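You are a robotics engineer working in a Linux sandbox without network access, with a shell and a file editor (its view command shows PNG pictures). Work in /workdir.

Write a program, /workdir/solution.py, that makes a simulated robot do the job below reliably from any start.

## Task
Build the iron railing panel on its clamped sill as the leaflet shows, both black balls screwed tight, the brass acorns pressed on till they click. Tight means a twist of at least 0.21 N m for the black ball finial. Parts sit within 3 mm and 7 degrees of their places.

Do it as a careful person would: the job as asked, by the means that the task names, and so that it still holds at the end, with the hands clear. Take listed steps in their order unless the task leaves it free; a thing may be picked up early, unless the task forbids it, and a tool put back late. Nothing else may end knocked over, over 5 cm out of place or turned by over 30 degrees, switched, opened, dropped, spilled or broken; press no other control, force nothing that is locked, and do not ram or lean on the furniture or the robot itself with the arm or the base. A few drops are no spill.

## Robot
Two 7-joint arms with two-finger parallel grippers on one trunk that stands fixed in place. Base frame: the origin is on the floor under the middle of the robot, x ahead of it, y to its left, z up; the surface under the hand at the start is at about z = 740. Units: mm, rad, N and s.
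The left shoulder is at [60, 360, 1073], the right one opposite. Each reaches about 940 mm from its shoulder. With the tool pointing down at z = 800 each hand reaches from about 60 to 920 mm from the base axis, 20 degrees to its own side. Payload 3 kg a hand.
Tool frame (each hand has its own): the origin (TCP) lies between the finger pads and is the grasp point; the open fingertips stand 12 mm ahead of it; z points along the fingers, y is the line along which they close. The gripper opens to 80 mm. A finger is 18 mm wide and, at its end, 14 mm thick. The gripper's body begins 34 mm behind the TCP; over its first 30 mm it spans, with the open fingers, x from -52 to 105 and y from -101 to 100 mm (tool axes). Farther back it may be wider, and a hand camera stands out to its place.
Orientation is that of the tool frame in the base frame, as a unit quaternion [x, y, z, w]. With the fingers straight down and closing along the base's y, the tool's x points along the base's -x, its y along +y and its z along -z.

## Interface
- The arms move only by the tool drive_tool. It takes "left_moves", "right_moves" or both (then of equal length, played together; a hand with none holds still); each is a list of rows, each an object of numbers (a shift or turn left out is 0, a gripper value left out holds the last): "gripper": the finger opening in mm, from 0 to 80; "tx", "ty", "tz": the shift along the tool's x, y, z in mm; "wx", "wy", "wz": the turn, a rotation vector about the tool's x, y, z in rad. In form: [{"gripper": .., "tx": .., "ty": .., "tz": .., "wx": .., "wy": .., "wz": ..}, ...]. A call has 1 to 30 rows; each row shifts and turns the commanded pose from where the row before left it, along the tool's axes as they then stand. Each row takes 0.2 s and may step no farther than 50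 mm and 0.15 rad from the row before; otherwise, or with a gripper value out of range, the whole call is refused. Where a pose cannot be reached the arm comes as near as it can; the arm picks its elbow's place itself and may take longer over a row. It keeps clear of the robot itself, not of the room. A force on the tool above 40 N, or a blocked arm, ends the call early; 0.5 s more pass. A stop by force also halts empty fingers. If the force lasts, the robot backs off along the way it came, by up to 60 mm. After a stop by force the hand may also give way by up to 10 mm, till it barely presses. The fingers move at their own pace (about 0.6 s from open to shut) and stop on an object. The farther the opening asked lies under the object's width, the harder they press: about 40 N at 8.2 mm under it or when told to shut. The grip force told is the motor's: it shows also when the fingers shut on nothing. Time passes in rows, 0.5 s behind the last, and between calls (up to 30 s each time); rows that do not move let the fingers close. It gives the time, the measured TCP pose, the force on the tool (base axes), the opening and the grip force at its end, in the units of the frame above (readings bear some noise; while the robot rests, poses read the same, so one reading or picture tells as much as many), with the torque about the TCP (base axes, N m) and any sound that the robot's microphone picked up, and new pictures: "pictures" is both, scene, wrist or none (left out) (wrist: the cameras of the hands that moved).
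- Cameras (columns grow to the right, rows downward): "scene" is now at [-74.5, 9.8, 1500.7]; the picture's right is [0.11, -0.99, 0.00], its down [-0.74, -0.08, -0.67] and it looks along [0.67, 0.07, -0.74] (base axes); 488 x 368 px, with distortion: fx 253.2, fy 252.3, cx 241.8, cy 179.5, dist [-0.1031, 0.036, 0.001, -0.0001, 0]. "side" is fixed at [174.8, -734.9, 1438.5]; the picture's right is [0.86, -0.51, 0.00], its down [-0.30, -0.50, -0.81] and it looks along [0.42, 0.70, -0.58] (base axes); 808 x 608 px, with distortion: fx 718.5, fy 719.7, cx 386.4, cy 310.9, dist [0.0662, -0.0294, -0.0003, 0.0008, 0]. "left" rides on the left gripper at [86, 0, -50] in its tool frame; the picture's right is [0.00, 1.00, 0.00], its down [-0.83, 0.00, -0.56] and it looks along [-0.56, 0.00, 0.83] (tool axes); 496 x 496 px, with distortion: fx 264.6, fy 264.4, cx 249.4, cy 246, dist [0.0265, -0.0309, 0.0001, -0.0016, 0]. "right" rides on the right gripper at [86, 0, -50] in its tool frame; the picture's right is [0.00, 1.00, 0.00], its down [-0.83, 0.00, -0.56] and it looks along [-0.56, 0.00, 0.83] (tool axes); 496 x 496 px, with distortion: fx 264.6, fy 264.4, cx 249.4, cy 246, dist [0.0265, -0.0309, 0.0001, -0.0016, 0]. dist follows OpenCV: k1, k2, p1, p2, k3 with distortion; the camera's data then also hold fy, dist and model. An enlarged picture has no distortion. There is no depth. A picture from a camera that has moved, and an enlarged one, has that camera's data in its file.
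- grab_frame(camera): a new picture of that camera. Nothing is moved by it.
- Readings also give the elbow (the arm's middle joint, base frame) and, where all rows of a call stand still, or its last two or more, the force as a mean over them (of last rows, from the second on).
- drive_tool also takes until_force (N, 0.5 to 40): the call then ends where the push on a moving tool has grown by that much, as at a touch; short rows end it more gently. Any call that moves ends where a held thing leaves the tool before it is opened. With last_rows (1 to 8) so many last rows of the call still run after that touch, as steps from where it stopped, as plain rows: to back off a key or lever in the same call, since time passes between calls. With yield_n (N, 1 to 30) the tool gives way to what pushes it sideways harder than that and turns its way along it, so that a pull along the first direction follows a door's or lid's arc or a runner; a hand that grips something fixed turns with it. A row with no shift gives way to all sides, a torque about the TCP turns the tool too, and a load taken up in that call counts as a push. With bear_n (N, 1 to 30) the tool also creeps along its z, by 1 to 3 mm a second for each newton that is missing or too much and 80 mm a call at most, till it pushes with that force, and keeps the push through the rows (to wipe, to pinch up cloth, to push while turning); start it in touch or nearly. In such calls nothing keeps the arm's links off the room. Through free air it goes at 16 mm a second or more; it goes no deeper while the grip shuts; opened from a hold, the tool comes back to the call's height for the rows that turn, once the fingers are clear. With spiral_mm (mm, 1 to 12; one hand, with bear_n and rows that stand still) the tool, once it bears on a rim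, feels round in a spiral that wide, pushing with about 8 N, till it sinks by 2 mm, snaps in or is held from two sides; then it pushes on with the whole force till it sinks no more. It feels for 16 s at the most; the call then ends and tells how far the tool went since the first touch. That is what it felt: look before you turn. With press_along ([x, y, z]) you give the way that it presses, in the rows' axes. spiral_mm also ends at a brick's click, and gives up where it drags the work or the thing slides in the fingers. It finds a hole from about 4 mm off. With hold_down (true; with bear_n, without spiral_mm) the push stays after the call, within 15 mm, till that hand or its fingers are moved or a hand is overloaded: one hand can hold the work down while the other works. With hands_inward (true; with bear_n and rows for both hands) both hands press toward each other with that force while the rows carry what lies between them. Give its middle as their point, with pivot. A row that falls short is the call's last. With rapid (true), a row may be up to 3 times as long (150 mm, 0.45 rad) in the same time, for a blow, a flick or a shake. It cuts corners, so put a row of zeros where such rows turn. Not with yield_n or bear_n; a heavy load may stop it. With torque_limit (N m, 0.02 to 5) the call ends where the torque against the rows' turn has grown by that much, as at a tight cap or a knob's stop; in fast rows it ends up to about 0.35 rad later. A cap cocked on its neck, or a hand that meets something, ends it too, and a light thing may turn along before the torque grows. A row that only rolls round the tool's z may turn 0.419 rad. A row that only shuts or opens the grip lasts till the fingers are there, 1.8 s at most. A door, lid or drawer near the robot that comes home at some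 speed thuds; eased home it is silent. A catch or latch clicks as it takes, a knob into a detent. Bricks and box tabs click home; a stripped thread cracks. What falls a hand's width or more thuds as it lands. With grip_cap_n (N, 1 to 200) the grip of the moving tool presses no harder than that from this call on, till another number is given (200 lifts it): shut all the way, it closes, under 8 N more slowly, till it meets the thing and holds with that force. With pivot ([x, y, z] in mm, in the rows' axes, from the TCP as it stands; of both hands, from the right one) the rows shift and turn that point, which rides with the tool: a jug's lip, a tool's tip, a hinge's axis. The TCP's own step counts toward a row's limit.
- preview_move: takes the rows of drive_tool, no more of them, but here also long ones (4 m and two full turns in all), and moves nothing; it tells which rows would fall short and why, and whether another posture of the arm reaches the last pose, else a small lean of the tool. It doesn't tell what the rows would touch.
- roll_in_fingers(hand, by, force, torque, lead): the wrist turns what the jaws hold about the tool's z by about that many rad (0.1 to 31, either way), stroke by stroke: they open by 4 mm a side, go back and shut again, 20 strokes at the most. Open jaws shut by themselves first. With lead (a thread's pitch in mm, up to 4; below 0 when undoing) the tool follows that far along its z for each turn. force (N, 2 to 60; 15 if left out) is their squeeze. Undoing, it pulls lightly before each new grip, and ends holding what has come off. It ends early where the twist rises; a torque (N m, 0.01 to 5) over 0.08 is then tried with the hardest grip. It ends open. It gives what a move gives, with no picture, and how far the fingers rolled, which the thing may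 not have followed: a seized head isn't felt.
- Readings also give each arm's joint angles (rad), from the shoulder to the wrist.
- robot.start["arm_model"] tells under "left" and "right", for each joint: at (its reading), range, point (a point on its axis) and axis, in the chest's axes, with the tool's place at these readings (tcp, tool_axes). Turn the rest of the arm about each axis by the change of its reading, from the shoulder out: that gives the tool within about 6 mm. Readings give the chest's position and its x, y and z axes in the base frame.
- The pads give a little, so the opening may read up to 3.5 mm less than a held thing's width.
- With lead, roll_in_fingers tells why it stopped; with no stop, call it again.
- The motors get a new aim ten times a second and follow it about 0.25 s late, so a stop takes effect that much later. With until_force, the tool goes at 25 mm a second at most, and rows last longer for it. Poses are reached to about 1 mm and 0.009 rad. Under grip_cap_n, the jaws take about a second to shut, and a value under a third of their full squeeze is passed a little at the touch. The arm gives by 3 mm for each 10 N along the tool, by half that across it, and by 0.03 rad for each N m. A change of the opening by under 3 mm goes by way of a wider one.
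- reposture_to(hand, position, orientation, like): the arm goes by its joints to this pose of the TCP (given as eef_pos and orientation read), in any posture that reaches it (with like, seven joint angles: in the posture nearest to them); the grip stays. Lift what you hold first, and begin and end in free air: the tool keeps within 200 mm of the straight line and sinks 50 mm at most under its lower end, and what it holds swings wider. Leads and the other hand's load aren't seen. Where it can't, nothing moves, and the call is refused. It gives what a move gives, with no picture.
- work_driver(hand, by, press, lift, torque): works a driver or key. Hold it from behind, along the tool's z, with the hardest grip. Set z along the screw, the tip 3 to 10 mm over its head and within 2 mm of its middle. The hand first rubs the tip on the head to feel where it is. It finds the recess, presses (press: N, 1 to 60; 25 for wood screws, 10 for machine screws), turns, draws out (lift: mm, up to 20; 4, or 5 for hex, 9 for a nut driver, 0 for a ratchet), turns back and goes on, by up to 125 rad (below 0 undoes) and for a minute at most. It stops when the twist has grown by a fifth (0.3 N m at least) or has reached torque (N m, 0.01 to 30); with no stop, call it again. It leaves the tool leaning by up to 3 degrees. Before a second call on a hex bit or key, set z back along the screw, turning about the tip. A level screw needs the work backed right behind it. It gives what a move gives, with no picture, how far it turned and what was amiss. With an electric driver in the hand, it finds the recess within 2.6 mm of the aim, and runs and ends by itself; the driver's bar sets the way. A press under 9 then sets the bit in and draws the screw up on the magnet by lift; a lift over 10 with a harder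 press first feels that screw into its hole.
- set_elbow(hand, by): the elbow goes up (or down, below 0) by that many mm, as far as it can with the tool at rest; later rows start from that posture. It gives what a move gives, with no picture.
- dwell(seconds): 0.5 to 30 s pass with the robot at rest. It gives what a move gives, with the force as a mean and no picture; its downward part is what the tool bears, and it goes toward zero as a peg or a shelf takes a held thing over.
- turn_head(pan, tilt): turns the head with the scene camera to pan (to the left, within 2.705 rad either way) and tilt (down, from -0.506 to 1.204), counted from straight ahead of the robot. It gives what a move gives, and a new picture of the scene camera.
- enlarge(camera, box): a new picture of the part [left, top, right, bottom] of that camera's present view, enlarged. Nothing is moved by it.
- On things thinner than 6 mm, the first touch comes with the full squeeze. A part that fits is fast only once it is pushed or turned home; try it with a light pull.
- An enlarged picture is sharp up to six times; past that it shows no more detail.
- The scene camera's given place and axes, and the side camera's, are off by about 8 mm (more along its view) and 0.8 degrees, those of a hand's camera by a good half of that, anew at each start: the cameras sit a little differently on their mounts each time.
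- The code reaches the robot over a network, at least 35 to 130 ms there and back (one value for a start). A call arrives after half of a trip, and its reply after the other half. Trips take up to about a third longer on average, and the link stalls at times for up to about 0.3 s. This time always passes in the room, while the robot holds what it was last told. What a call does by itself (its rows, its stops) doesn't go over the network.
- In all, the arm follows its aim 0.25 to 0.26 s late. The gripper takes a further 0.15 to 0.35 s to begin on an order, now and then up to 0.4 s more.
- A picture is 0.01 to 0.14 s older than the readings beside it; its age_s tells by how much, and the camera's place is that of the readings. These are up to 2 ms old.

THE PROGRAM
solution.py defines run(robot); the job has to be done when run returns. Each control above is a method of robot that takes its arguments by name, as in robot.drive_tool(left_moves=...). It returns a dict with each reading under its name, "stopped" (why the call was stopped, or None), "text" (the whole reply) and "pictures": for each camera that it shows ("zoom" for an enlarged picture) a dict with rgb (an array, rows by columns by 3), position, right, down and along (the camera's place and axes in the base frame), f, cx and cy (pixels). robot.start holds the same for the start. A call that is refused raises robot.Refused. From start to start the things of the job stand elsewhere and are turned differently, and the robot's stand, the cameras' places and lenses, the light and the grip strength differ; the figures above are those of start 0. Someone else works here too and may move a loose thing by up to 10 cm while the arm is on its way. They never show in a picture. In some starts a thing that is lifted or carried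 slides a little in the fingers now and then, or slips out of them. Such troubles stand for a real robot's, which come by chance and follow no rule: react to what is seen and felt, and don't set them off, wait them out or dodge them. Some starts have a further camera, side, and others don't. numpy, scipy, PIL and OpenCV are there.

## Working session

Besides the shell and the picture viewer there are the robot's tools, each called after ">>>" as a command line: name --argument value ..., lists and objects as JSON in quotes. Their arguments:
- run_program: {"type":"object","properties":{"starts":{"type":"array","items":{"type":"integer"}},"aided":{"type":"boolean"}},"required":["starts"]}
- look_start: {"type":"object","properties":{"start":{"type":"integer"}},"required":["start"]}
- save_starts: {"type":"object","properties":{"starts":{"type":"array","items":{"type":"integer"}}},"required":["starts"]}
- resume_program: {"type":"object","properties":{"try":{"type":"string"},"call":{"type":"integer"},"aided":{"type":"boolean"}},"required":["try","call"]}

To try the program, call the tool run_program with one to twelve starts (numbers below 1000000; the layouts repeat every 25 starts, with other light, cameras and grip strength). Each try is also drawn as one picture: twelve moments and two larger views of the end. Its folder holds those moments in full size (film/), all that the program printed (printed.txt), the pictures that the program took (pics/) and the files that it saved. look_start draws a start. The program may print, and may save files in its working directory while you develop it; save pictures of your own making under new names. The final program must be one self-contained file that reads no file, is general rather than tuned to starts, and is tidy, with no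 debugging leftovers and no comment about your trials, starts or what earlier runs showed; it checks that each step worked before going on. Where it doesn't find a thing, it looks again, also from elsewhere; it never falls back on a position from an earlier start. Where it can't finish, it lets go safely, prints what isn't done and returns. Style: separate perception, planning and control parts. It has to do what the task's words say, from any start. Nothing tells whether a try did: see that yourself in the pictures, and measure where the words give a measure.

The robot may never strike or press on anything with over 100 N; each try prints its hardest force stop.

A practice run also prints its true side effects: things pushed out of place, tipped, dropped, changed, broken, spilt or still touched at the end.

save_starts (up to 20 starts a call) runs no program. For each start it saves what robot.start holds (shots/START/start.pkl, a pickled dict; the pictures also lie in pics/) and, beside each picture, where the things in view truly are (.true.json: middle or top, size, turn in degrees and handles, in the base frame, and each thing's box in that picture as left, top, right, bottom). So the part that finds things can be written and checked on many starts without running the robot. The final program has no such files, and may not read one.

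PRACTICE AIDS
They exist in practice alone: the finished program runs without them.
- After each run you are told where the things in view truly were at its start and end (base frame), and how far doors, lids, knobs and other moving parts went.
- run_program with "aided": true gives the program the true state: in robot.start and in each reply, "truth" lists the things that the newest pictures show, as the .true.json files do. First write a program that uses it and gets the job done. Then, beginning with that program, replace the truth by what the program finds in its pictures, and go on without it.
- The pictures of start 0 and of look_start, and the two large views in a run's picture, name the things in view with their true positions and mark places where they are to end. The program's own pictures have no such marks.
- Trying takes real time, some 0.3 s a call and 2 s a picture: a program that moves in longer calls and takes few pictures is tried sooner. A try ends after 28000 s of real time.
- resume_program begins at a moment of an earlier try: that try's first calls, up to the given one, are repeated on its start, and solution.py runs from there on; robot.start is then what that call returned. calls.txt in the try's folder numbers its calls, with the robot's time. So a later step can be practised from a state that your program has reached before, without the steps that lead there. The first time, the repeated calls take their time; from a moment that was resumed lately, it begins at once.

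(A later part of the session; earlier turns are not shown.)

>>> run_program --starts '[151,154,155,157,161,163,164,166,168,171,172,174]'

```text
start 151: the program ran to its end; ended at 1910 s after 976 calls; force stops 0; side effects: none; picture: runs/037_start151/film.png
truly, at the start (base frame, mm): twisted bar middle [605.0, 365.0, 835.0], turned -90.0 degrees; twisted bar middle [605.0, 305.0, 835.0], turned -90.0 degrees; twisted bar middle [605.0, 245.0, 835.0], turned -90.0 degrees; plain end post middle [505.0, 335.0, 834.0], turned -90.0 degrees; plain end post middle [505.0, 275.0, 834.0], turned -90.0 degrees; heart scroll middle [753.0, -276.0, 748.0], turned 120.0 degrees; heart scroll middle [520.0, -63.0, 753.0], turned -149.0 degrees; heart scroll middle [521.0, -180.0, 753.0], turned -24.0 degrees; heart scroll middle [632.0, -60.0, 750.0], turned -119.0 degrees; punched top rail middle [400.0, -69.0, 756.0], turned -97.0 degrees; black ball finial middle [482.0, 76.0, 759.0], turned 63.0 degrees; black ball finial middle [664.0, 307.0, 759.0], turned 161.0 degrees; brass acorn finial middle [474.0, -392.0, 761.0], turned 159.0 degrees; brass acorn finial middle [470.0, -284.0, 761.0], turned -86.0 degrees; brass acorn finial middle [384.0, -363.0, 761.0], turned 114.0 degrees; leaflet middle [817.0, 37.0, 873.0], turned -86.0 degrees
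truly, at the end (base frame, mm): twisted bar middle [565.0, 45.0, 836.0], turned -90.0 degrees; twisted bar middle [565.0, -30.0, 836.0], turned -90.0 degrees; twisted bar middle [565.0, -105.0, 836.0], turned -90.0 degrees; plain end post middle [565.0, 120.0, 835.0], turned -90.0 degrees; plain end post middle [565.0, -180.0, 835.0], turned -91.0 degrees; heart scroll middle [565.0, -143.0, 793.0], turned 90.0 degrees; heart scroll middle [565.0, 7.0, 793.0], turned 90.0 degrees; heart scroll middle [565.0, -68.0, 793.0], turned 90.0 degrees; heart scroll middle [565.0, 82.0, 793.0], turned 90.0 degrees; punched top rail middle [566.0, -31.0, 908.0], turned -90.0 degrees; black ball finial middle [565.0, -180.0, 931.0], turned 91.0 degrees; black ball finial middle [565.0, 120.0, 931.0], turned 94.0 degrees; brass acorn finial middle [565.0, -30.0, 934.0], turned -1.0 degrees; brass acorn finial middle [565.0, -105.0, 934.0], turned -108.0 degrees; brass acorn finial middle [565.0, 44.0, 934.0], turned 136.0 degrees
The panel is built.

start 154: the program ran to its end; ended at 1744 s after 881 calls; force stops 0; side effects: none; picture: runs/037_start154/film.png
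truly, at the start (base frame, mm): twisted bar middle [605.0, 315.0, 835.0], turned -90.0 degrees; twisted bar middle [605.0, 255.0, 835.0], turned -90.0 degrees; twisted bar middle [605.0, 195.0, 835.0], turned -90.0 degrees; plain end post middle [505.0, 285.0, 834.0], turned -90.0 degrees; plain end post middle [505.0, 225.0, 834.0], turned -90.0 degrees; heart scroll middle [528.0, -223.0, 767.0], turned 68.0 degrees; heart scroll middle [471.0, -354.0, 748.0], turned -129.0 degrees; heart scroll middle [371.0, -271.0, 748.0], turned -177.0 degrees; heart scroll middle [683.0, -308.0, 748.0], turned 9.0 degrees; punched top rail middle [406.0, 2.0, 755.0], turned -94.0 degrees; black ball finial middle [645.0, 50.0, 759.0], turned -9.0 degrees; black ball finial middle [404.0, 333.0, 759.0], turned 57.0 degrees; brass acorn finial middle [517.0, -28.0, 761.0], turned -33.0 degrees; brass acorn finial middle [432.0, -517.0, 761.0], turned -34.0 degrees; brass acorn finial middle [473.0, -449.0, 761.0], turned -5.0 degrees; leaflet middle [862.0, -161.0, 873.0], turned -91.0 degrees
truly, at the end (base frame, mm): twisted bar middle [565.0, -5.0, 836.0], turned -90.0 degrees; twisted bar middle [565.0, -156.0, 836.0], turned -90.0 degrees; twisted bar middle [565.0, -80.0, 836.0], turned -90.0 degrees; plain end post middle [565.0, -230.0, 835.0], turned -91.0 degrees; plain end post middle [565.0, 69.0, 835.0], turned -90.0 degrees; heart scroll middle [565.0, -118.0, 793.0], turned 90.0 degrees; heart scroll middle [565.0, 33.0, 793.0], turned -90.0 degrees; heart scroll middle [565.0, -193.0, 793.0], turned -90.0 degrees; heart scroll middle [565.0, -43.0, 793.0], turned -90.0 degrees; punched top rail middle [565.0, -81.0, 908.0], turned -90.0 degrees; black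 ball finial middle [565.0, 69.0, 931.0], turned -40.0 degrees; black ball finial middle [565.0, -230.0, 931.0], turned 1.0 degrees; brass acorn finial middle [565.0, -156.0, 934.0], turned -55.0 degrees; brass acorn finial middle [565.0, -5.0, 934.0], turned -35.0 degrees; brass acorn finial middle [565.0, -80.0, 934.0], turned -163.0 degrees
The panel is built.

start 155: the program ran to its end; ended at 946 s after 547 calls; force stops 0; side effects: none; picture: runs/037_start155/film.png
truly, at the start (base frame, mm): twisted bar middle [455.0, 315.0, 835.0], turned -90.0 degrees; twisted bar middle [455.0, 255.0, 835.0], turned -90.0 degrees; twisted bar middle [455.0, 195.0, 835.0], turned -90.0 degrees; plain end post middle [355.0, 285.0, 834.0], turned -90.0 degrees; plain end post middle [355.0, 225.0, 834.0], turned -90.0 degrees; heart scroll middle [493.0, -136.0, 748.0], turned -178.0 degrees; heart scroll middle [285.0, -520.0, 748.0], turned -62.0 degrees; heart scroll middle [222.0, -274.0, 748.0], turned 162.0 degrees; heart scroll middle [484.0, -235.0, 748.0], turned -13.0 degrees; punched top rail middle [327.0, -84.0, 750.0], turned -85.0 degrees; black ball finial middle [365.0, 372.0, 759.0], turned -96.0 degrees; black ball finial middle [550.0, 156.0, 759.0], turned 65.0 degrees; brass acorn finial middle [387.0, -300.0, 761.0], turned 70.0 degrees; brass acorn finial middle [540.0, -424.0, 761.0], turned -175.0 degrees; brass acorn finial middle [396.0, -542.0, 761.0], turned -165.0 degrees; leaflet middle [697.0, -151.0, 873.0], turned -106.0 degrees
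truly, at the end (base frame, mm): twisted bar middle [455.0, 315.0, 835.0], turned -90.0 degrees; twisted bar middle [455.0, 255.0, 835.0], turned -90.0 degrees; twisted bar middle [455.0, 195.0, 835.0], turned -90.0 degrees; plain end post middle [355.0, 285.0, 834.0], turned -90.0 degrees; plain end post middle [355.0, 225.0, 834.0], turned -90.0 degrees; heart scroll middle [601.0, 370.0, 748.0], turned -151.0 degrees; heart scroll middle [285.0, -520.0, 748.0], turned -62.0 degrees; heart scroll middle [415.0, -193.0, 793.0], turned 90.0 degrees; heart scroll middle [650.0, 244.0, 748.0], turned 90.0 degrees; punched top rail middle [275.0, -55.0, 756.0], turned -90.0 degrees; black ball finial middle [365.0, 372.0, 759.0], turned -96.0 degrees; black ball finial middle [550.0, 156.0, 759.0], turned 65.0 degrees; brass acorn finial middle [387.0, -300.0, 761.0], turned 70.0 degrees; brass acorn finial middle [540.0, -424.0, 761.0], turned -175.0 degrees; brass acorn finial middle [396.0, -542.0, 761.0], turned -165.0 degrees
Setback: the hand cameras could not be set true on the sill's holes.
Setback: the scroll is no longer where it was.
Setback: the scroll is no longer where it was.
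Setback: the scroll is no longer where it was.
Setback: the scroll is no longer where it was.
Setback: the scroll is no longer where it was.
Setback: the scroll is no longer where it was.
Setback: the scroll is no longer where it was.
Setback: the scroll is no longer where it was.
Setback: the scroll is no longer where it was.
Setback: the scroll is no longer where it was.
Setback: the scroll is no longer where it was.
Not done: 3 x scroll, 3 x bar, 2 x post, 1 x rail, 2 x ball, 3 x acorn not fitted.

start 157: the program ran to its end; ended at 3256 s after 1544 calls; force stops 0; side effects: none; picture: runs/037_start157/film.png
truly, at the start (base frame, mm): twisted bar middle [605.0, 365.0, 835.0], turned -90.0 degrees; twisted bar middle [605.0, 305.0, 835.0], turned -90.0 degrees; twisted bar middle [605.0, 245.0, 835.0], turned -90.0 degrees; plain end post middle [505.0, 335.0, 834.0], turned -90.0 degrees; plain end post middle [505.0, 275.0, 834.0], turned -90.0 degrees; heart scroll middle [551.0, -527.0, 748.0], turned -55.0 degrees; heart scroll middle [389.0, -412.0, 748.0], turned 131.0 degrees; heart scroll middle [699.0, -193.0, 748.0], turned -151.0 degrees; heart scroll middle [506.0, -129.0, 750.0], turned 141.0 degrees; punched top rail middle [425.0, -30.0, 756.0], turned -90.0 degrees; black ball finial middle [660.0, 351.0, 759.0], turned -38.0 degrees; black ball finial middle [482.0, 134.0, 759.0], turned -38.0 degrees; brass acorn finial middle [615.0, -100.0, 761.0], turned 113.0 degrees; brass acorn finial middle [492.0, -27.0, 761.0], turned -125.0 degrees; brass acorn finial middle [731.0, -427.0, 761.0], turned -128.0 degrees; leaflet middle [886.0, 33.0, 873.0], turned -82.0 degrees
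truly, at the end (base frame, mm): twisted bar middle [565.0, -30.0, 836.0], turned -90.0 degrees; twisted bar middle [565.0, -106.0, 836.0], turned -90.0 degrees; twisted bar middle [565.0, 45.0, 836.0], turned -180.0 degrees; plain end post middle [565.0, 120.0, 835.0], turned -91.0 degrees; plain end post middle [565.0, -180.0, 835.0], turned -90.0 degrees; heart scroll middle [565.0, 83.0, 793.0], turned 90.0 degrees; heart scroll middle [565.0, 7.0, 793.0], turned -90.0 degrees; heart scroll middle [565.0, -143.0, 793.0], turned -90.0 degrees; heart scroll middle [565.0, -68.0, 793.0], turned -90.0 degrees; punched top rail middle [566.0, -31.0, 908.0], turned -90.0 degrees; black ball finial middle [565.0, 120.0, 931.0], turned -88.0 degrees; black ball finial middle [565.0, -180.0, 931.0], turned -43.0 degrees; brass acorn finial middle [565.0, -106.0, 934.0], turned 90.0 degrees; brass acorn finial middle [565.0, -30.0, 934.0], turned -148.0 degrees; brass acorn finial middle [565.0, 45.0, 934.0], turned 75.0 degrees
Setback: the bar has slipped in the left hand.
Setback: the bar did not go into its hole.
Setback: the bar did not go into its hole.
Setback: the bar did not go into its hole.
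Setback: the bar did not go into its hole.
Setback: the rail does not sit in its place.
The panel is built.

start 161: the program ran to its end; ended at 1833 s after 969 calls; force stops 0; side effects: none; picture: runs/037_start161/film.png
truly, at the start (base frame, mm): twisted bar middle [605.0, 415.0, 835.0], turned -90.0 degrees; twisted bar middle [605.0, 355.0, 835.0], turned -90.0 degrees; twisted bar middle [605.0, 295.0, 835.0], turned -90.0 degrees; plain end post middle [505.0, 385.0, 834.0], turned -90.0 degrees; plain end post middle [505.0, 325.0, 834.0], turned -90.0 degrees; heart scroll middle [490.0, -464.0, 748.0], turned -160.0 degrees; heart scroll middle [696.0, -121.0, 748.0], turned -78.0 degrees; heart scroll middle [702.0, -230.0, 748.0], turned 67.0 degrees; heart scroll middle [468.0, -276.0, 748.0], turned -167.0 degrees; punched top rail middle [468.0, 27.0, 744.0], turned -90.0 degrees; black ball finial middle [394.0, 76.0, 759.0], turned 141.0 degrees; black ball finial middle [646.0, 117.0, 759.0], turned 69.0 degrees; brass acorn finial middle [713.0, -13.0, 761.0], turned -51.0 degrees; brass acorn finial middle [396.0, -185.0, 761.0], turned 65.0 degrees; brass acorn finial middle [573.0, -473.0, 761.0], turned 37.0 degrees; leaflet middle [876.0, 105.0, 873.0], turned -83.0 degrees
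truly, at the end (base frame, mm): twisted bar middle [565.0, 95.0, 836.0], turned -90.0 degrees; twisted bar middle [565.0, 20.0, 836.0], turned -90.0 degrees; twisted bar middle [565.0, -55.0, 836.0], turned -90.0 degrees; plain end post middle [565.0, 170.0, 835.0], turned -90.0 degrees; plain end post middle [566.0, -130.0, 835.0], turned -91.0 degrees; heart scroll middle [565.0, -17.0, 793.0], turned 90.0 degrees; heart scroll middle [565.0, -92.0, 793.0], turned -90.0 degrees; heart scroll middle [565.0, 133.0, 793.0], turned 90.0 degrees; heart scroll middle [565.0, 58.0, 793.0], turned -90.0 degrees; punched top rail middle [566.0, 19.0, 908.0], turned -90.0 degrees; black ball finial middle [566.0, -130.0, 931.0], turned 93.0 degrees; black ball finial middle [565.0, 170.0, 931.0], turned 139.0 degrees; brass acorn finial middle [564.0, -55.0, 934.0], turned -6.0 degrees; brass acorn finial middle [565.0, 19.0, 934.0], turned 88.0 degrees; brass acorn finial middle [566.0, 95.0, 934.0], turned -120.0 degrees
Setback: the rail is no longer where it was.
Setback: the rail is no longer where it was.
Setback: the rail is no longer where it was.
Setback: the rail is no longer where it was.
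The panel is built.

start 163: the program ran to its end; ended at 2002 s after 1058 calls; force stops 0; side effects: none; picture: runs/037_start163/film.png
truly, at the start (base frame, mm): twisted bar middle [605.0, 315.0, 835.0], turned -90.0 degrees; twisted bar middle [605.0, 255.0, 835.0], turned -90.0 degrees; twisted bar middle [605.0, 195.0, 835.0], turned -90.0 degrees; plain end post middle [505.0, 285.0, 834.0], turned -90.0 degrees; plain end post middle [505.0, 225.0, 834.0], turned -90.0 degrees; heart scroll middle [393.0, -437.0, 748.0], turned -27.0 degrees; heart scroll middle [508.0, -200.0, 750.0], turned 6.0 degrees; heart scroll middle [490.0, -142.0, 754.0], turned 140.0 degrees; heart scroll middle [616.0, -176.0, 750.0], turned 178.0 degrees; punched top rail middle [432.0, -82.0, 756.0], turned -85.0 degrees; black ball finial middle [439.0, 226.0, 759.0], turned 100.0 degrees; black ball finial middle [393.0, 278.0, 759.0], turned 6.0 degrees; brass acorn finial middle [390.0, -333.0, 761.0], turned -152.0 degrees; brass acorn finial middle [694.0, -319.0, 761.0], turned -134.0 degrees; brass acorn finial middle [569.0, -557.0, 761.0], turned 20.0 degrees; leaflet middle [775.0, -37.0, 873.0], turned -94.0 degrees
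truly, at the end (base frame, mm): twisted bar middle [565.0, -5.0, 836.0], turned -90.0 degrees; twisted bar middle [565.0, -80.0, 836.0], turned -90.0 degrees; twisted bar middle [565.0, -155.0, 836.0], turned -90.0 degrees; plain end post middle [565.0, -230.0, 835.0], turned -90.0 degrees; plain end post middle [565.0, 70.0, 835.0], turned -90.0 degrees; heart scroll middle [565.0, -43.0, 793.0], turned 90.0 degrees; heart scroll middle [565.0, 33.0, 793.0], turned 91.0 degrees; heart scroll middle [565.0, -193.0, 793.0], turned -90.0 degrees; heart scroll middle [565.0, -118.0, 793.0], turned -90.0 degrees; punched top rail middle [564.0, -81.0, 908.0], turned -90.0 degrees; black ball finial middle [565.0, -230.0, 931.0], turned 140.0 degrees; black ball finial middle [565.0, 70.0, 931.0], turned 4.0 degrees; brass acorn finial middle [565.0, -80.0, 934.0], turned -175.0 degrees; brass acorn finial middle [565.0, -155.0, 934.0], turned -157.0 degrees; brass acorn finial middle [565.0, -5.0, 934.0], turned 88.0 degrees
Setback: the scroll has slipped in the right hand.
Setback: the rail has slipped in the right hand.
The panel is built.

start 164: the program ran to its end; ended at 2215 s after 1094 calls; force stops 0; side effects: none; picture: runs/037_start164/film.png
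truly, at the start (base frame, mm): twisted bar middle [655.0, 415.0, 835.0], turned -90.0 degrees; twisted bar middle [655.0, 355.0, 835.0], turned -90.0 degrees; twisted bar middle [655.0, 295.0, 835.0], turned -90.0 degrees; plain end post middle [555.0, 385.0, 834.0], turned -90.0 degrees; plain end post middle [555.0, 325.0, 834.0], turned -90.0 degrees; heart scroll middle [741.0, 35.0, 748.0], turned -64.0 degrees; heart scroll middle [676.0, -150.0, 748.0], turned 176.0 degrees; heart scroll middle [520.0, -258.0, 748.0], turned 173.0 degrees; heart scroll middle [568.0, -96.0, 752.0], turned -163.0 degrees; punched top rail middle [446.0, 53.0, 752.0], turned -97.0 degrees; black ball finial middle [576.0, 484.0, 759.0], turned 53.0 degrees; black ball finial middle [639.0, 474.0, 759.0], turned 104.0 degrees; brass acorn finial middle [757.0, -247.0, 761.0], turned 111.0 degrees; brass acorn finial middle [533.0, -443.0, 761.0], turned -102.0 degrees; brass acorn finial middle [590.0, -199.0, 761.0], turned -147.0 degrees
truly, at the end (base frame, mm): twisted bar middle [615.0, 95.0, 836.0], turned -90.0 degrees; twisted bar middle [615.0, 20.0, 836.0], turned -90.0 degrees; twisted bar middle [615.0, -55.0, 836.0], turned -90.0 degrees; plain end post middle [616.0, 169.0, 835.0], turned -90.0 degrees; plain end post middle [615.0, -130.0, 835.0], turned -90.0 degrees; heart scroll middle [615.0, 133.0, 793.0], turned 90.0 degrees; heart scroll middle [615.0, -18.0, 793.0], turned 90.0 degrees; heart scroll middle [615.0, -93.0, 793.0], turned 90.0 degrees; heart scroll middle [615.0, 57.0, 793.0], turned 90.0 degrees; punched top rail middle [615.0, 19.0, 908.0], turned -90.0 degrees; black ball finial middle [616.0, 169.0, 931.0], turned 50.0 degrees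; black ball finial middle [616.0, -130.0, 931.0], turned 50.0 degrees; brass acorn finial middle [615.0, 20.0, 934.0], turned -46.0 degrees; brass acorn finial middle [615.0, 95.0, 934.0], turned -102.0 degrees; brass acorn finial middle [615.0, -55.0, 934.0], turned -170.0 degrees
Setback: the scroll has slipped in the left hand.
Setback: the scroll cannot be put in as it is held.
Setback: the rail has slipped in the right hand.
The panel is built.

start 166: the program ran to its end; ended at 2211 s after 1120 calls; force stops 0; side effects: none; picture: runs/037_start166/film.png
truly, at the start (base frame, mm): twisted bar middle [655.0, 415.0, 835.0], turned -90.0 degrees; twisted bar middle [655.0, 355.0, 835.0], turned -90.0 degrees; twisted bar middle [655.0, 295.0, 835.0], turned -90.0 degrees; plain end post middle [555.0, 385.0, 834.0], turned -90.0 degrees; plain end post middle [555.0, 325.0, 834.0], turned -90.0 degrees; heart scroll middle [536.0, -67.0, 753.0], turned 115.0 degrees; heart scroll middle [594.0, -485.0, 748.0], turned -17.0 degrees; heart scroll middle [772.0, -233.0, 748.0], turned 142.0 degrees; heart scroll middle [485.0, -390.0, 748.0], turned -73.0 degrees; punched top rail middle [474.0, 20.0, 756.0], turned -91.0 degrees; black ball finial middle [548.0, 92.0, 759.0], turned -72.0 degrees; black ball finial middle [674.0, 208.0, 759.0], turned 61.0 degrees; brass acorn finial middle [723.0, 89.0, 761.0], turned -132.0 degrees; brass acorn finial middle [526.0, -116.0, 761.0], turned -141.0 degrees; brass acorn finial middle [542.0, -205.0, 761.0], turned -29.0 degrees; leaflet middle [877.0, 63.0, 873.0], turned -91.0 degrees
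truly, at the end (base frame, mm): twisted bar middle [615.0, 94.0, 836.0], turned -90.0 degrees; twisted bar middle [615.0, 20.0, 836.0], turned -90.0 degrees; twisted bar middle [615.0, -55.0, 836.0], turned -90.0 degrees; plain end post middle [615.0, -130.0, 835.0], turned 0.0 degrees; plain end post middle [615.0, 170.0, 835.0], turned -90.0 degrees; heart scroll middle [615.0, -17.0, 793.0], turned -90.0 degrees; heart scroll middle [615.0, 58.0, 793.0], turned 90.0 degrees; heart scroll middle [615.0, -93.0, 793.0], turned 90.0 degrees; heart scroll middle [615.0, 133.0, 793.0], turned 90.0 degrees; punched top rail middle [614.0, 20.0, 908.0], turned -90.0 degrees; black ball finial middle [614.0, -130.0, 931.0], turned -131.0 degrees; black ball finial middle [615.0, 170.0, 931.0], turned 51.0 degrees; brass acorn finial middle [615.0, 20.0, 934.0], turned -156.0 degrees; brass acorn finial middle [615.0, -55.0, 934.0], turned -162.0 degrees; brass acorn finial middle [615.0, 94.0, 934.0], turned -6.0 degrees
Setback: the scroll has slipped in the left hand.
Setback: the scroll has slipped in the left hand.
Setback: the post has slipped in the left hand.
Setback: the left arm was stopped: stopped (left hand): the held thing left the tool; the commanded pose is now the measured one.
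Setback: the next post had to be searched for.
Setback: the acorn has slipped in the right hand.
Setback: the acorn has slipped in the left hand.
The panel is built.

start 168: the program ran to its end; ended at 1791 s after 922 calls; force stops 0; side effects: none; picture: runs/037_start168/film.png
truly, at the start (base frame, mm): twisted bar middle [605.0, 515.0, 835.0], turned -90.0 degrees; twisted bar middle [605.0, 455.0, 835.0], turned -90.0 degrees; twisted bar middle [605.0, 395.0, 835.0], turned -90.0 degrees; plain end post middle [505.0, 485.0, 834.0], turned -90.0 degrees; plain end post middle [505.0, 425.0, 834.0], turned -90.0 degrees; heart scroll middle [666.0, 1.0, 748.0], turned 16.0 degrees; heart scroll middle [732.0, -175.0, 748.0], turned -53.0 degrees; heart scroll middle [709.0, -362.0, 748.0], turned -53.0 degrees; heart scroll middle [485.0, -335.0, 748.0], turned 56.0 degrees; punched top rail middle [476.0, 162.0, 744.0], turned -85.0 degrees; black ball finial middle [634.0, 207.0, 759.0], turned 137.0 degrees; black ball finial middle [705.0, 434.0, 759.0], turned -152.0 degrees; brass acorn finial middle [387.0, -365.0, 761.0], turned 133.0 degrees; brass acorn finial middle [413.0, 93.0, 761.0], turned -171.0 degrees; brass acorn finial middle [475.0, -197.0, 761.0], turned -66.0 degrees
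truly, at the end (base frame, mm): twisted bar middle [565.0, 45.0, 836.0], turned -90.0 degrees; twisted bar middle [565.0, 195.0, 836.0], turned -90.0 degrees; twisted bar middle [565.0, 119.0, 836.0], turned -90.0 degrees; plain end post middle [565.0, 270.0, 835.0], turned -90.0 degrees; plain end post middle [566.0, -30.0, 835.0], turned -90.0 degrees; heart scroll middle [565.0, 7.0, 793.0], turned -90.0 degrees; heart scroll middle [565.0, 233.0, 793.0], turned 90.0 degrees; heart scroll middle [565.0, 82.0, 793.0], turned 90.0 degrees; heart scroll middle [565.0, 158.0, 793.0], turned 90.0 degrees; punched top rail middle [566.0, 120.0, 908.0], turned -90.0 degrees; black ball finial middle [566.0, -30.0, 931.0], turned 93.0 degrees; black ball finial middle [566.0, 270.0, 931.0], turned -131.0 degrees; brass acorn finial middle [566.0, 194.0, 934.0], turned 133.0 degrees; brass acorn finial middle [565.0, 45.0, 934.0], turned 166.0 degrees; brass acorn finial middle [565.0, 119.0, 934.0], turned -88.0 degrees
Setback: the rail has slipped in the left hand.
Setback: the ball is no longer where it was.
The panel is built.

start 171: the program ran to its end; ended at 1795 s after 925 calls; force stops 0; side effects: none; picture: runs/037_start171/film.png
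truly, at the start (base frame, mm): twisted bar middle [555.0, 465.0, 835.0], turned -90.0 degrees; twisted bar middle [555.0, 405.0, 835.0], turned -90.0 degrees; twisted bar middle [555.0, 345.0, 835.0], turned -90.0 degrees; plain end post middle [455.0, 435.0, 834.0], turned -90.0 degrees; plain end post middle [455.0, 375.0, 834.0], turned -90.0 degrees; heart scroll middle [570.0, 81.0, 750.0], turned 176.0 degrees; heart scroll middle [371.0, -228.0, 748.0], turned -23.0 degrees; heart scroll middle [555.0, -89.0, 755.0], turned 23.0 degrees; heart scroll middle [455.0, -26.0, 750.0], turned 4.0 degrees; punched top rail middle [386.0, 39.0, 756.0], turned -88.0 degrees; black ball finial middle [333.0, 296.0, 759.0], turned -125.0 degrees; black ball finial middle [432.0, 563.0, 759.0], turned 147.0 degrees; brass acorn finial middle [385.0, -398.0, 761.0], turned -123.0 degrees; brass acorn finial middle [337.0, -86.0, 761.0], turned 83.0 degrees; brass acorn finial middle [454.0, -168.0, 761.0], turned 163.0 degrees; leaflet middle [783.0, -23.0, 873.0], turned -103.0 degrees
truly, at the end (base frame, mm): twisted bar middle [515.0, 145.0, 836.0], turned -90.0 degrees; twisted bar middle [515.0, 70.0, 836.0], turned -90.0 degrees; twisted bar middle [515.0, -5.0, 836.0], turned -91.0 degrees; plain end post middle [515.0, -80.0, 835.0], turned -90.0 degrees; plain end post middle [515.0, 220.0, 835.0], turned -91.0 degrees; heart scroll middle [515.0, 32.0, 793.0], turned -90.0 degrees; heart scroll middle [515.0, 182.0, 793.0], turned -90.0 degrees; heart scroll middle [516.0, 108.0, 793.0], turned -90.0 degrees; heart scroll middle [515.0, -43.0, 793.0], turned 90.0 degrees; punched top rail middle [515.0, 70.0, 908.0], turned -90.0 degrees; black ball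 finial middle [515.0, -80.0, 931.0], turned -40.0 degrees; black ball finial middle [515.0, 220.0, 931.0], turned 137.0 degrees; brass acorn finial middle [515.0, 145.0, 934.0], turned -123.0 degrees; brass acorn finial middle [515.0, 70.0, 934.0], turned 60.0 degrees; brass acorn finial middle [515.0, -5.0, 934.0], turned 140.0 degrees
The panel is built.

start 172: the program ran to its end; ended at 1710 s after 904 calls; force stops 0; side effects: none; picture: runs/037_start172/film.png
truly, at the start (base frame, mm): twisted bar middle [505.0, 265.0, 835.0], turned -90.0 degrees; twisted bar middle [505.0, 205.0, 835.0], turned -90.0 degrees; twisted bar middle [505.0, 145.0, 835.0], turned -90.0 degrees; plain end post middle [405.0, 235.0, 834.0], turned -90.0 degrees; plain end post middle [405.0, 175.0, 834.0], turned -90.0 degrees; heart scroll middle [534.0, -610.0, 748.0], turned -146.0 degrees; heart scroll middle [409.0, -286.0, 750.0], turned 180.0 degrees; heart scroll middle [575.0, -242.0, 748.0], turned -110.0 degrees; heart scroll middle [339.0, -592.0, 748.0], turned -128.0 degrees; punched top rail middle [298.0, -96.0, 756.0], turned -93.0 degrees; black ball finial middle [364.0, 218.0, 759.0], turned -14.0 degrees; black ball finial middle [292.0, 247.0, 759.0], turned 126.0 degrees; brass acorn finial middle [569.0, -333.0, 761.0], turned 70.0 degrees; brass acorn finial middle [366.0, -125.0, 761.0], turned -92.0 degrees; brass acorn finial middle [646.0, -424.0, 761.0], turned 55.0 degrees; leaflet middle [740.0, -61.0, 873.0], turned -90.0 degrees
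truly, at the end (base frame, mm): twisted bar middle [465.0, -55.0, 836.0], turned -90.0 degrees; twisted bar middle [465.0, -130.0, 836.0], turned -90.0 degrees; twisted bar middle [465.0, -206.0, 836.0], turned -90.0 degrees; plain end post middle [465.0, 20.0, 835.0], turned -90.0 degrees; plain end post middle [465.0, -280.0, 835.0], turned -90.0 degrees; heart scroll middle [465.0, -243.0, 793.0], turned 90.0 degrees; heart scroll middle [465.0, -167.0, 793.0], turned 90.0 degrees; heart scroll middle [465.0, -17.0, 793.0], turned 90.0 degrees; heart scroll middle [465.0, -92.0, 793.0], turned 90.0 degrees; punched top rail middle [465.0, -130.0, 908.0], turned -90.0 degrees; black ball finial middle [465.0, -280.0, 931.0], turned -41.0 degrees; black ball finial middle [465.0, 20.0, 931.0], turned -131.0 degrees; brass acorn finial middle [465.0, -130.0, 934.0], turned 48.0 degrees; brass acorn finial middle [465.0, -206.0, 934.0], turned -114.0 degrees; brass acorn finial middle [465.0, -55.0, 934.0], turned 55.0 degrees
The panel is built.

start 174: the program ran to its end; ended at 1651 s after 862 calls; force stops 1, the hardest at 40 N; side effects: none; picture: runs/037_start174/film.png
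truly, at the start (base frame, mm): twisted bar middle [555.0, 315.0, 835.0], turned -90.0 degrees; twisted bar middle [555.0, 255.0, 835.0], turned -90.0 degrees; twisted bar middle [555.0, 195.0, 835.0], turned -90.0 degrees; plain end post middle [455.0, 285.0, 834.0], turned -90.0 degrees; plain end post middle [455.0, 225.0, 834.0], turned -90.0 degrees; heart scroll middle [313.0, -196.0, 748.0], turned -176.0 degrees; heart scroll middle [649.0, -108.0, 748.0], turned -171.0 degrees; heart scroll middle [385.0, -594.0, 748.0], turned 152.0 degrees; heart scroll middle [372.0, -395.0, 748.0], turned 13.0 degrees; punched top rail middle [382.0, -115.0, 756.0], turned -93.0 degrees; black ball finial middle [302.0, -26.0, 759.0], turned -88.0 degrees; black ball finial middle [655.0, 124.0, 759.0], turned -67.0 degrees; brass acorn finial middle [455.0, -274.0, 761.0], turned -148.0 degrees; brass acorn finial middle [492.0, -560.0, 761.0], turned -170.0 degrees; brass acorn finial middle [601.0, -248.0, 761.0], turned -81.0 degrees; leaflet middle [828.0, -170.0, 873.0], turned -93.0 degrees
truly, at the end (base frame, mm): twisted bar middle [515.0, -5.0, 836.0], turned -90.0 degrees; twisted bar middle [515.0, -80.0, 836.0], turned -90.0 degrees; twisted bar middle [515.0, -155.0, 836.0], turned -90.0 degrees; plain end post middle [515.0, 70.0, 835.0], turned -90.0 degrees; plain end post middle [515.0, -230.0, 835.0], turned -90.0 degrees; heart scroll middle [515.0, -193.0, 793.0], turned 90.0 degrees; heart scroll middle [515.0, -118.0, 793.0], turned -90.0 degrees; heart scroll middle [515.0, 33.0, 793.0], turned 90.0 degrees; heart scroll middle [515.0, -43.0, 793.0], turned -90.0 degrees; punched top rail middle [515.0, -80.0, 908.0], turned -90.0 degrees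; black ball finial middle [515.0, 70.0, 931.0], turned -86.0 degrees; black ball finial middle [515.0, -230.0, 931.0], turned -86.0 degrees; brass acorn finial middle [515.0, -155.0, 934.0], turned -171.0 degrees; brass acorn finial middle [515.0, -5.0, 934.0], turned -171.0 degrees; brass acorn finial middle [515.0, -80.0, 934.0], turned 121.0 degrees
The panel is built.
```

```bash
cd /workdir; ls runs | tail -15; cat runs/037_start155/out.txt | head -150
```

```text
036_start137
036_start140
036_start144
037_start151
037_start154
037_start155
037_start157
037_start161
037_start163
037_start164
037_start166
037_start168
037_start171
037_start172
037_start174
leaflet [285.54 -73.37   0.  ] -0.28 1.00 0.97
rack [ -9.48 331.63   0.  ] 0.01 1.00 0.88
sill right 0.8359988331794739 [416.8 -92.  740. ] 1.2906342661267445e-15
calibration [7] ([(array([4.3 , 2.44, 0.49]), array([10.46, 17.32, -1.58]))], array([414.87, -80.07, 740.6 ]), 1.7169290229637004, 0.1525691323367363)
sill left 0.792492151260376 [411.27 -82.47 740.6 ] 0.0017169290229637145
calibration [7] ([(array([  0.57,   8.4 , -16.83]), array([1.32, 2.45, 1.23]))], array([414.94, -80.  , 746.41]), 1.831998864823911, 0.17707577781326891)
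calibration [7, 7] ([(array([-0.29,  2.18, -2.03]), array([4.52, 0.11, 5.92])), (array([-0.53, -2.85,  2.9 ]), array([-4.56,  0.38,  5.93]))], array([415.17, -80.34, 742.86]), -3.5090495755013404, 0.43843738465517657)
TROUBLE the hand cameras could not be set true on the sill's holes 81 
leaflet [284.62 -73.29  -0.  ] -0.28 1.00 0.98
rack [ -9.33 330.93   0.  ] 0.01 1.00 0.85
sill right 0.8450127243995667 [415.6 -80.  740. ] 1.2906342661267445e-15
calibration [7] ([(array([ 0.09, -0.23,  0.31]), array([-1.36, -0.43,  1.88]))], array([415.01, -79.99, 740.43]), -0.9131867095745914, 0.1228696563587175)
sill left 0.8324686288833618 [416.21 -78.79 740.43] -0.0009131867095745774
calibration [7] ([(array([ 0.11, -0.06,  0.04]), array([ 0.07, -0.53,  0.21]))], array([415.58, -80.02, 746.27]), 1.6778865621518506, 0.12060776863764966)
calibration [7, 7] ([(array([-0.05,  0.46, -0.44]), array([ 1.04, -0.03, -0.13])), (array([-1.15, -3.92,  4.68]), array([-3.88,  2.38,  6.19]))], array([415.06, -80.1 , 740.9 ]), -0.9016522806561705, 0.30414943996470917)
leaflet [283.32 -72.46  -0.  ] -0.277 0.14 0.76
rack [-11.13 335.34   0.  ] -0.000 0.52 0.90
block [  20.69 -335.04    0.  ] -0.002 0.58 0.98
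  found? rail [-88.29  -4.18   8.63] 0.59 0.74
  found? rail [-82.41 -78.74   7.26] 0.56 0.54
  found? rail [-86.27 -27.35   8.32] 0.67 0.50
  found? ball [-50.98 452.53  18.84] 1.00 0.96
  found? ball [133.01 235.98  18.87] 0.56 0.89
  found? acorn [ 125.98 -343.51   20.97] 1.00 0.91
  found? acorn [ -27.66 -220.2    20.82] 1.00 0.89
  found? acorn [ -18.73 -462.18   21.24] 1.00 0.87
  found? scroll [-129.86 -440.32    7.34] 0.53 0.93
  found? scroll [ 77.89 -56.2    6.91] 0.86 0.85
  found? scroll [-192.83 -193.87    7.07] 0.87 0.79
  found? scroll [  68.64 -155.54    7.09] 0.76 0.76
battens [-140.52   -0.07    0.  ] 0.001 0.57 0.91
-- call 158 t 181.8 real 360 cpu 61
-- call 158 t 181.8 real 360 cpu 61
inspect scroll [50, 51, 52] 0.98 0.77 [  68.63 -155.25    7.75] (0.2994271537919307, 0.0007284821934826353)
transfer scroll [  68.63 -155.25    7.75] -> table [210.5  325.     7.75] left width 16 cost 3.08 leans 0.00 0.00
still there scroll 53 0.97 0.82 1.1
grip scroll left short -1.1 gap 15.7 of 16.0 [0.8 0.2 0.1] lean 0.00
set down scroll [210.5  325.     7.75] short 0.0
inspect scroll [54, 55, 56] 1.00 0.62 [235.84 323.94   7.75] (1.3452778931745275, 0.0006461487665250075)
  again 1.00 0.62 [235.84 323.93   7.75]
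-- call 199 t 281.1 real 467 cpu 73
inspect scroll [57, 58, 59] 1.00 0.78 [ 78.3  -55.94   7.75] (0.5300028288736731, 0.0025001807839723712)
transfer scroll [ 78.3  -55.94   7.75] -> table [172.75 471.22   7.75] left width 16 cost 3.32 leans 0.00 0.00
still there scroll 60 1.00 0.82 1.4
grip scroll left short -0.5 gap 15.6 of 16.0 [-1.   0.2  0.2] lean 0.00
set down scroll [172.75 471.22   7.75] short 0.4
inspect scroll [61, 62, 63] 1.00 0.50 [186.74 449.75   7.75] (1.9840787754467166, 0.011389358998800855)
  again 1.00 0.50 [186.74 449.74   7.75]
-- call 278 t 419.7 real 665 cpu 136
inspect rail [76, 77, 78] 0.97 0.77 [-87.95  -4.26   9.97] (1.9764103866309428, 0.5476841657499044)
inspect rail [79, 80, 81] 0.99 0.96 [-89.22  -4.38   4.  ] (6.105144182277463, 0.5482916091595467)
-- call 309 t 523.7 real 762 cpu 150
transfer rail [-89.22  -4.38   4.  ] -> table [-140.   25.   16.] left width 25 cost 3.04 leans 0.00 0.00
still there rail 82 0.16 0.90 0.9
grip rail left short 0.1 gap 24.7 of 25.0 [ 1.  -0.6 -0.3] lean 0.00
set down rail [-140.   25.   16.] short 0.0
inspect rail [83, 84, 85] 0.89 0.91 [-139.8    25.43   16.  ] (0.4731386385405301, 9.877768806365638e-05)
-- call 336 t 573.5 real 813 cpu 156
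-- call 336 t 573.5 real 818 cpu 161
inspect scroll [86, 87] 0.86 0.80 [-192.85 -193.68    7.75] (0.1998070229566102, 0.0008475834693933272)
transfer scroll [-192.85 -193.68    7.75] -> seat [   0.  -112.5   28.8] left width 52 cost 3.76 leans 0.26 1.31
still there scroll 88 0.86 0.73 0.8
grip scroll left short 0.8 gap 51.6 of 52.0 [ 0.2  0.6 -0.8] lean 0.26
held scroll [89, 90] 0.55 0.79 slide [ 1.68 -0.96  0.9 ] turn [-12.51  31.99 -14.22]
insert scroll [   0.  -112.5   28.8] short 1.4 [ 0.   0.4 -0.4] lean 1.28
seated? scroll [91, 92] 0.68 0.76 [ 0.98  0.02 -0.24] lean 0.010
-- call 380 t 647.7 real 882 cpu 164
transfer scroll [235.84 323.94   7.75] -> seat [  0.  112.5  28.8] left width 52 cost 3.10 leans 0.52 1.05
still there scroll 93 1.00 0.74 3.5
TROUBLE the scroll is no longer where it was 384 
-- call 384 t 654.1 real 888 cpu 165
inspect scroll [94, 95, 96] 1.00 0.65 [235.77 323.99   7.75] (0.1164776673894108, 0.0017327526811182772)
  again 1.00 0.65 [235.78 323.99   7.75]
transfer scroll [235.77 323.99   7.75] -> seat [  0.  112.5  28.8] left width 52 cost 3.47 leans 0.52 1.05
still there scroll 97 1.00 0.77 3.4
TROUBLE the scroll is no longer where it was 400 
-- call 400 t 683.9 real 919 cpu 173
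inspect scroll [98, 99, 100] 1.00 0.63 [235.6  324.02   7.75] (0.18003558125230348, 2.0323586303359857e-05)
  again 1.00 0.63 [235.6  324.02   7.75]
transfer scroll [235.6  324.02   7.75] -> seat [  0.  112.5  28.8] left width 52 cost 3.46 leans 0.52 1.05
still there scroll 101 1.00 0.77 3.4
TROUBLE the scroll is no longer where it was 416 
-- call 416 t 712.4 real 948 cpu 179
inspect scroll [102, 103, 104] 1.00 0.61 [235.8  323.76   7.75] (0.3428228475989308, 0.0005870396454152817)
  again 1.00 0.61 [235.81 323.76   7.75]
transfer scroll [235.8  323.76   7.75] -> seat [  0.  112.5  28.8] left width 52 cost 3.46 leans 0.52 1.05
still there scroll 105 1.00 0.75 3.3
TROUBLE the scroll is no longer where it was 432 
-- call 432 t 740.5 real 979 cpu 186
inspect scroll [106, 107, 108] 1.00 0.65 [235.86 323.87   7.75] (0.15063398457511284, 0.001237334909681342)
  again 1.00 0.65 [235.86 323.87   7.75]
transfer scroll [235.86 323.87   7.75] -> seat [  0.  112.5  28.8] left width 52 cost 3.45 leans 0.52 1.05
still there scroll 109 1.00 0.78 3.3
TROUBLE the scroll is no longer where it was 448 
-- call 448 t 769.2 real 1009 cpu 192
inspect scroll [110, 111, 112] 1.00 0.68 [235.7  323.89   7.75] (0.16719455230915245, 0.0012529281653382914)
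  again 1.00 0.68 [235.7  323.89   7.75]
transfer scroll [235.7  323.89   7.75] -> seat [  0.  112.5  28.8] left width 52 cost 3.47 leans 0.52 1.05
still there scroll 113 1.00 0.76 3.4
TROUBLE the scroll is no longer where it was 464 
-- call 464 t 797.5 real 1035 cpu 199
inspect scroll [114, 115, 116] 1.00 0.63 [235.85 323.97   7.75] (0.15240364090795006, 0.0028818132777544167)
  again 1.00 0.63 [235.85 323.97   7.75]
transfer scroll [235.85 323.97   7.75] -> seat [  0.  112.5  28.8] left width 52 cost 3.48 leans 0.52 1.05
still there scroll 117 1.00 0.77 3.6
TROUBLE the scroll is no longer where it was 480 
-- call 480 t 826.3 real 1068 cpu 205
inspect scroll [118, 119, 120] 1.00 0.65 [235.68 323.74   7.75] (0.27366105137219826, 0.0007745448496510677)
  again 1.00 0.65 [235.68 323.74   7.75]
transfer scroll [235.68 323.74   7.75] -> seat [  0.  112.5  28.8] left width 52 cost 3.44 leans 0.52 1.05
still there scroll 121 1.00 0.77 3.4
TROUBLE the scroll is no longer where it was 496 
-- call 496 t 854.5 real 1094 cpu 211
inspect scroll [122, 123, 124] 1.00 0.64 [235.66 323.88   7.75] (0.08459866030560646, 0.0024647230484152144)
  again 1.00 0.64 [235.66 323.88   7.75]
transfer scroll [235.66 323.88   7.75] -> seat [  0.  112.5  28.8] left width 52 cost 3.46 leans 0.52 1.05
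still there scroll 125 1.00 0.78 3.5
TROUBLE the scroll is no longer where it was 513 
-- call 513 t 883.7 real 1120 cpu 218
inspect scroll [126, 127, 128] 1.00 0.62 [235.86 323.91   7.75] (0.2004778380952662, 0.0008467552975019546)
  again 1.00 0.62 [235.86 323.91   7.75]
transfer scroll [235.86 323.91   7.75] -> seat [  0.  112.5  28.8] left width 52 cost 3.45 leans 0.52 1.05
still there scroll 129 1.00 0.76 3.8
TROUBLE the scroll is no longer where it was 529 
-- call 529 t 912.2 real 1147 cpu 224
inspect scroll [130, 131, 132] 1.00 0.64 [235.62 324.09   7.75] (0.311633937782808, 0.000745853221070502)
  again 1.00 0.65 [235.6  324.17   7.75]
transfer scroll [235.62 324.09   7.75] -> seat [  0.  112.5  28.8] left width 52 cost 3.46 leans 0.52 1.05
still there scroll 133 1.00 0.78 3.5
TROUBLE the scroll is no longer where it was 545 
-- call 545 t 940.9 real 1176 cpu 231
-- call 547 t 945.8 real 1180 cpu 231
time 1179.7666959762573 230.951376604
```

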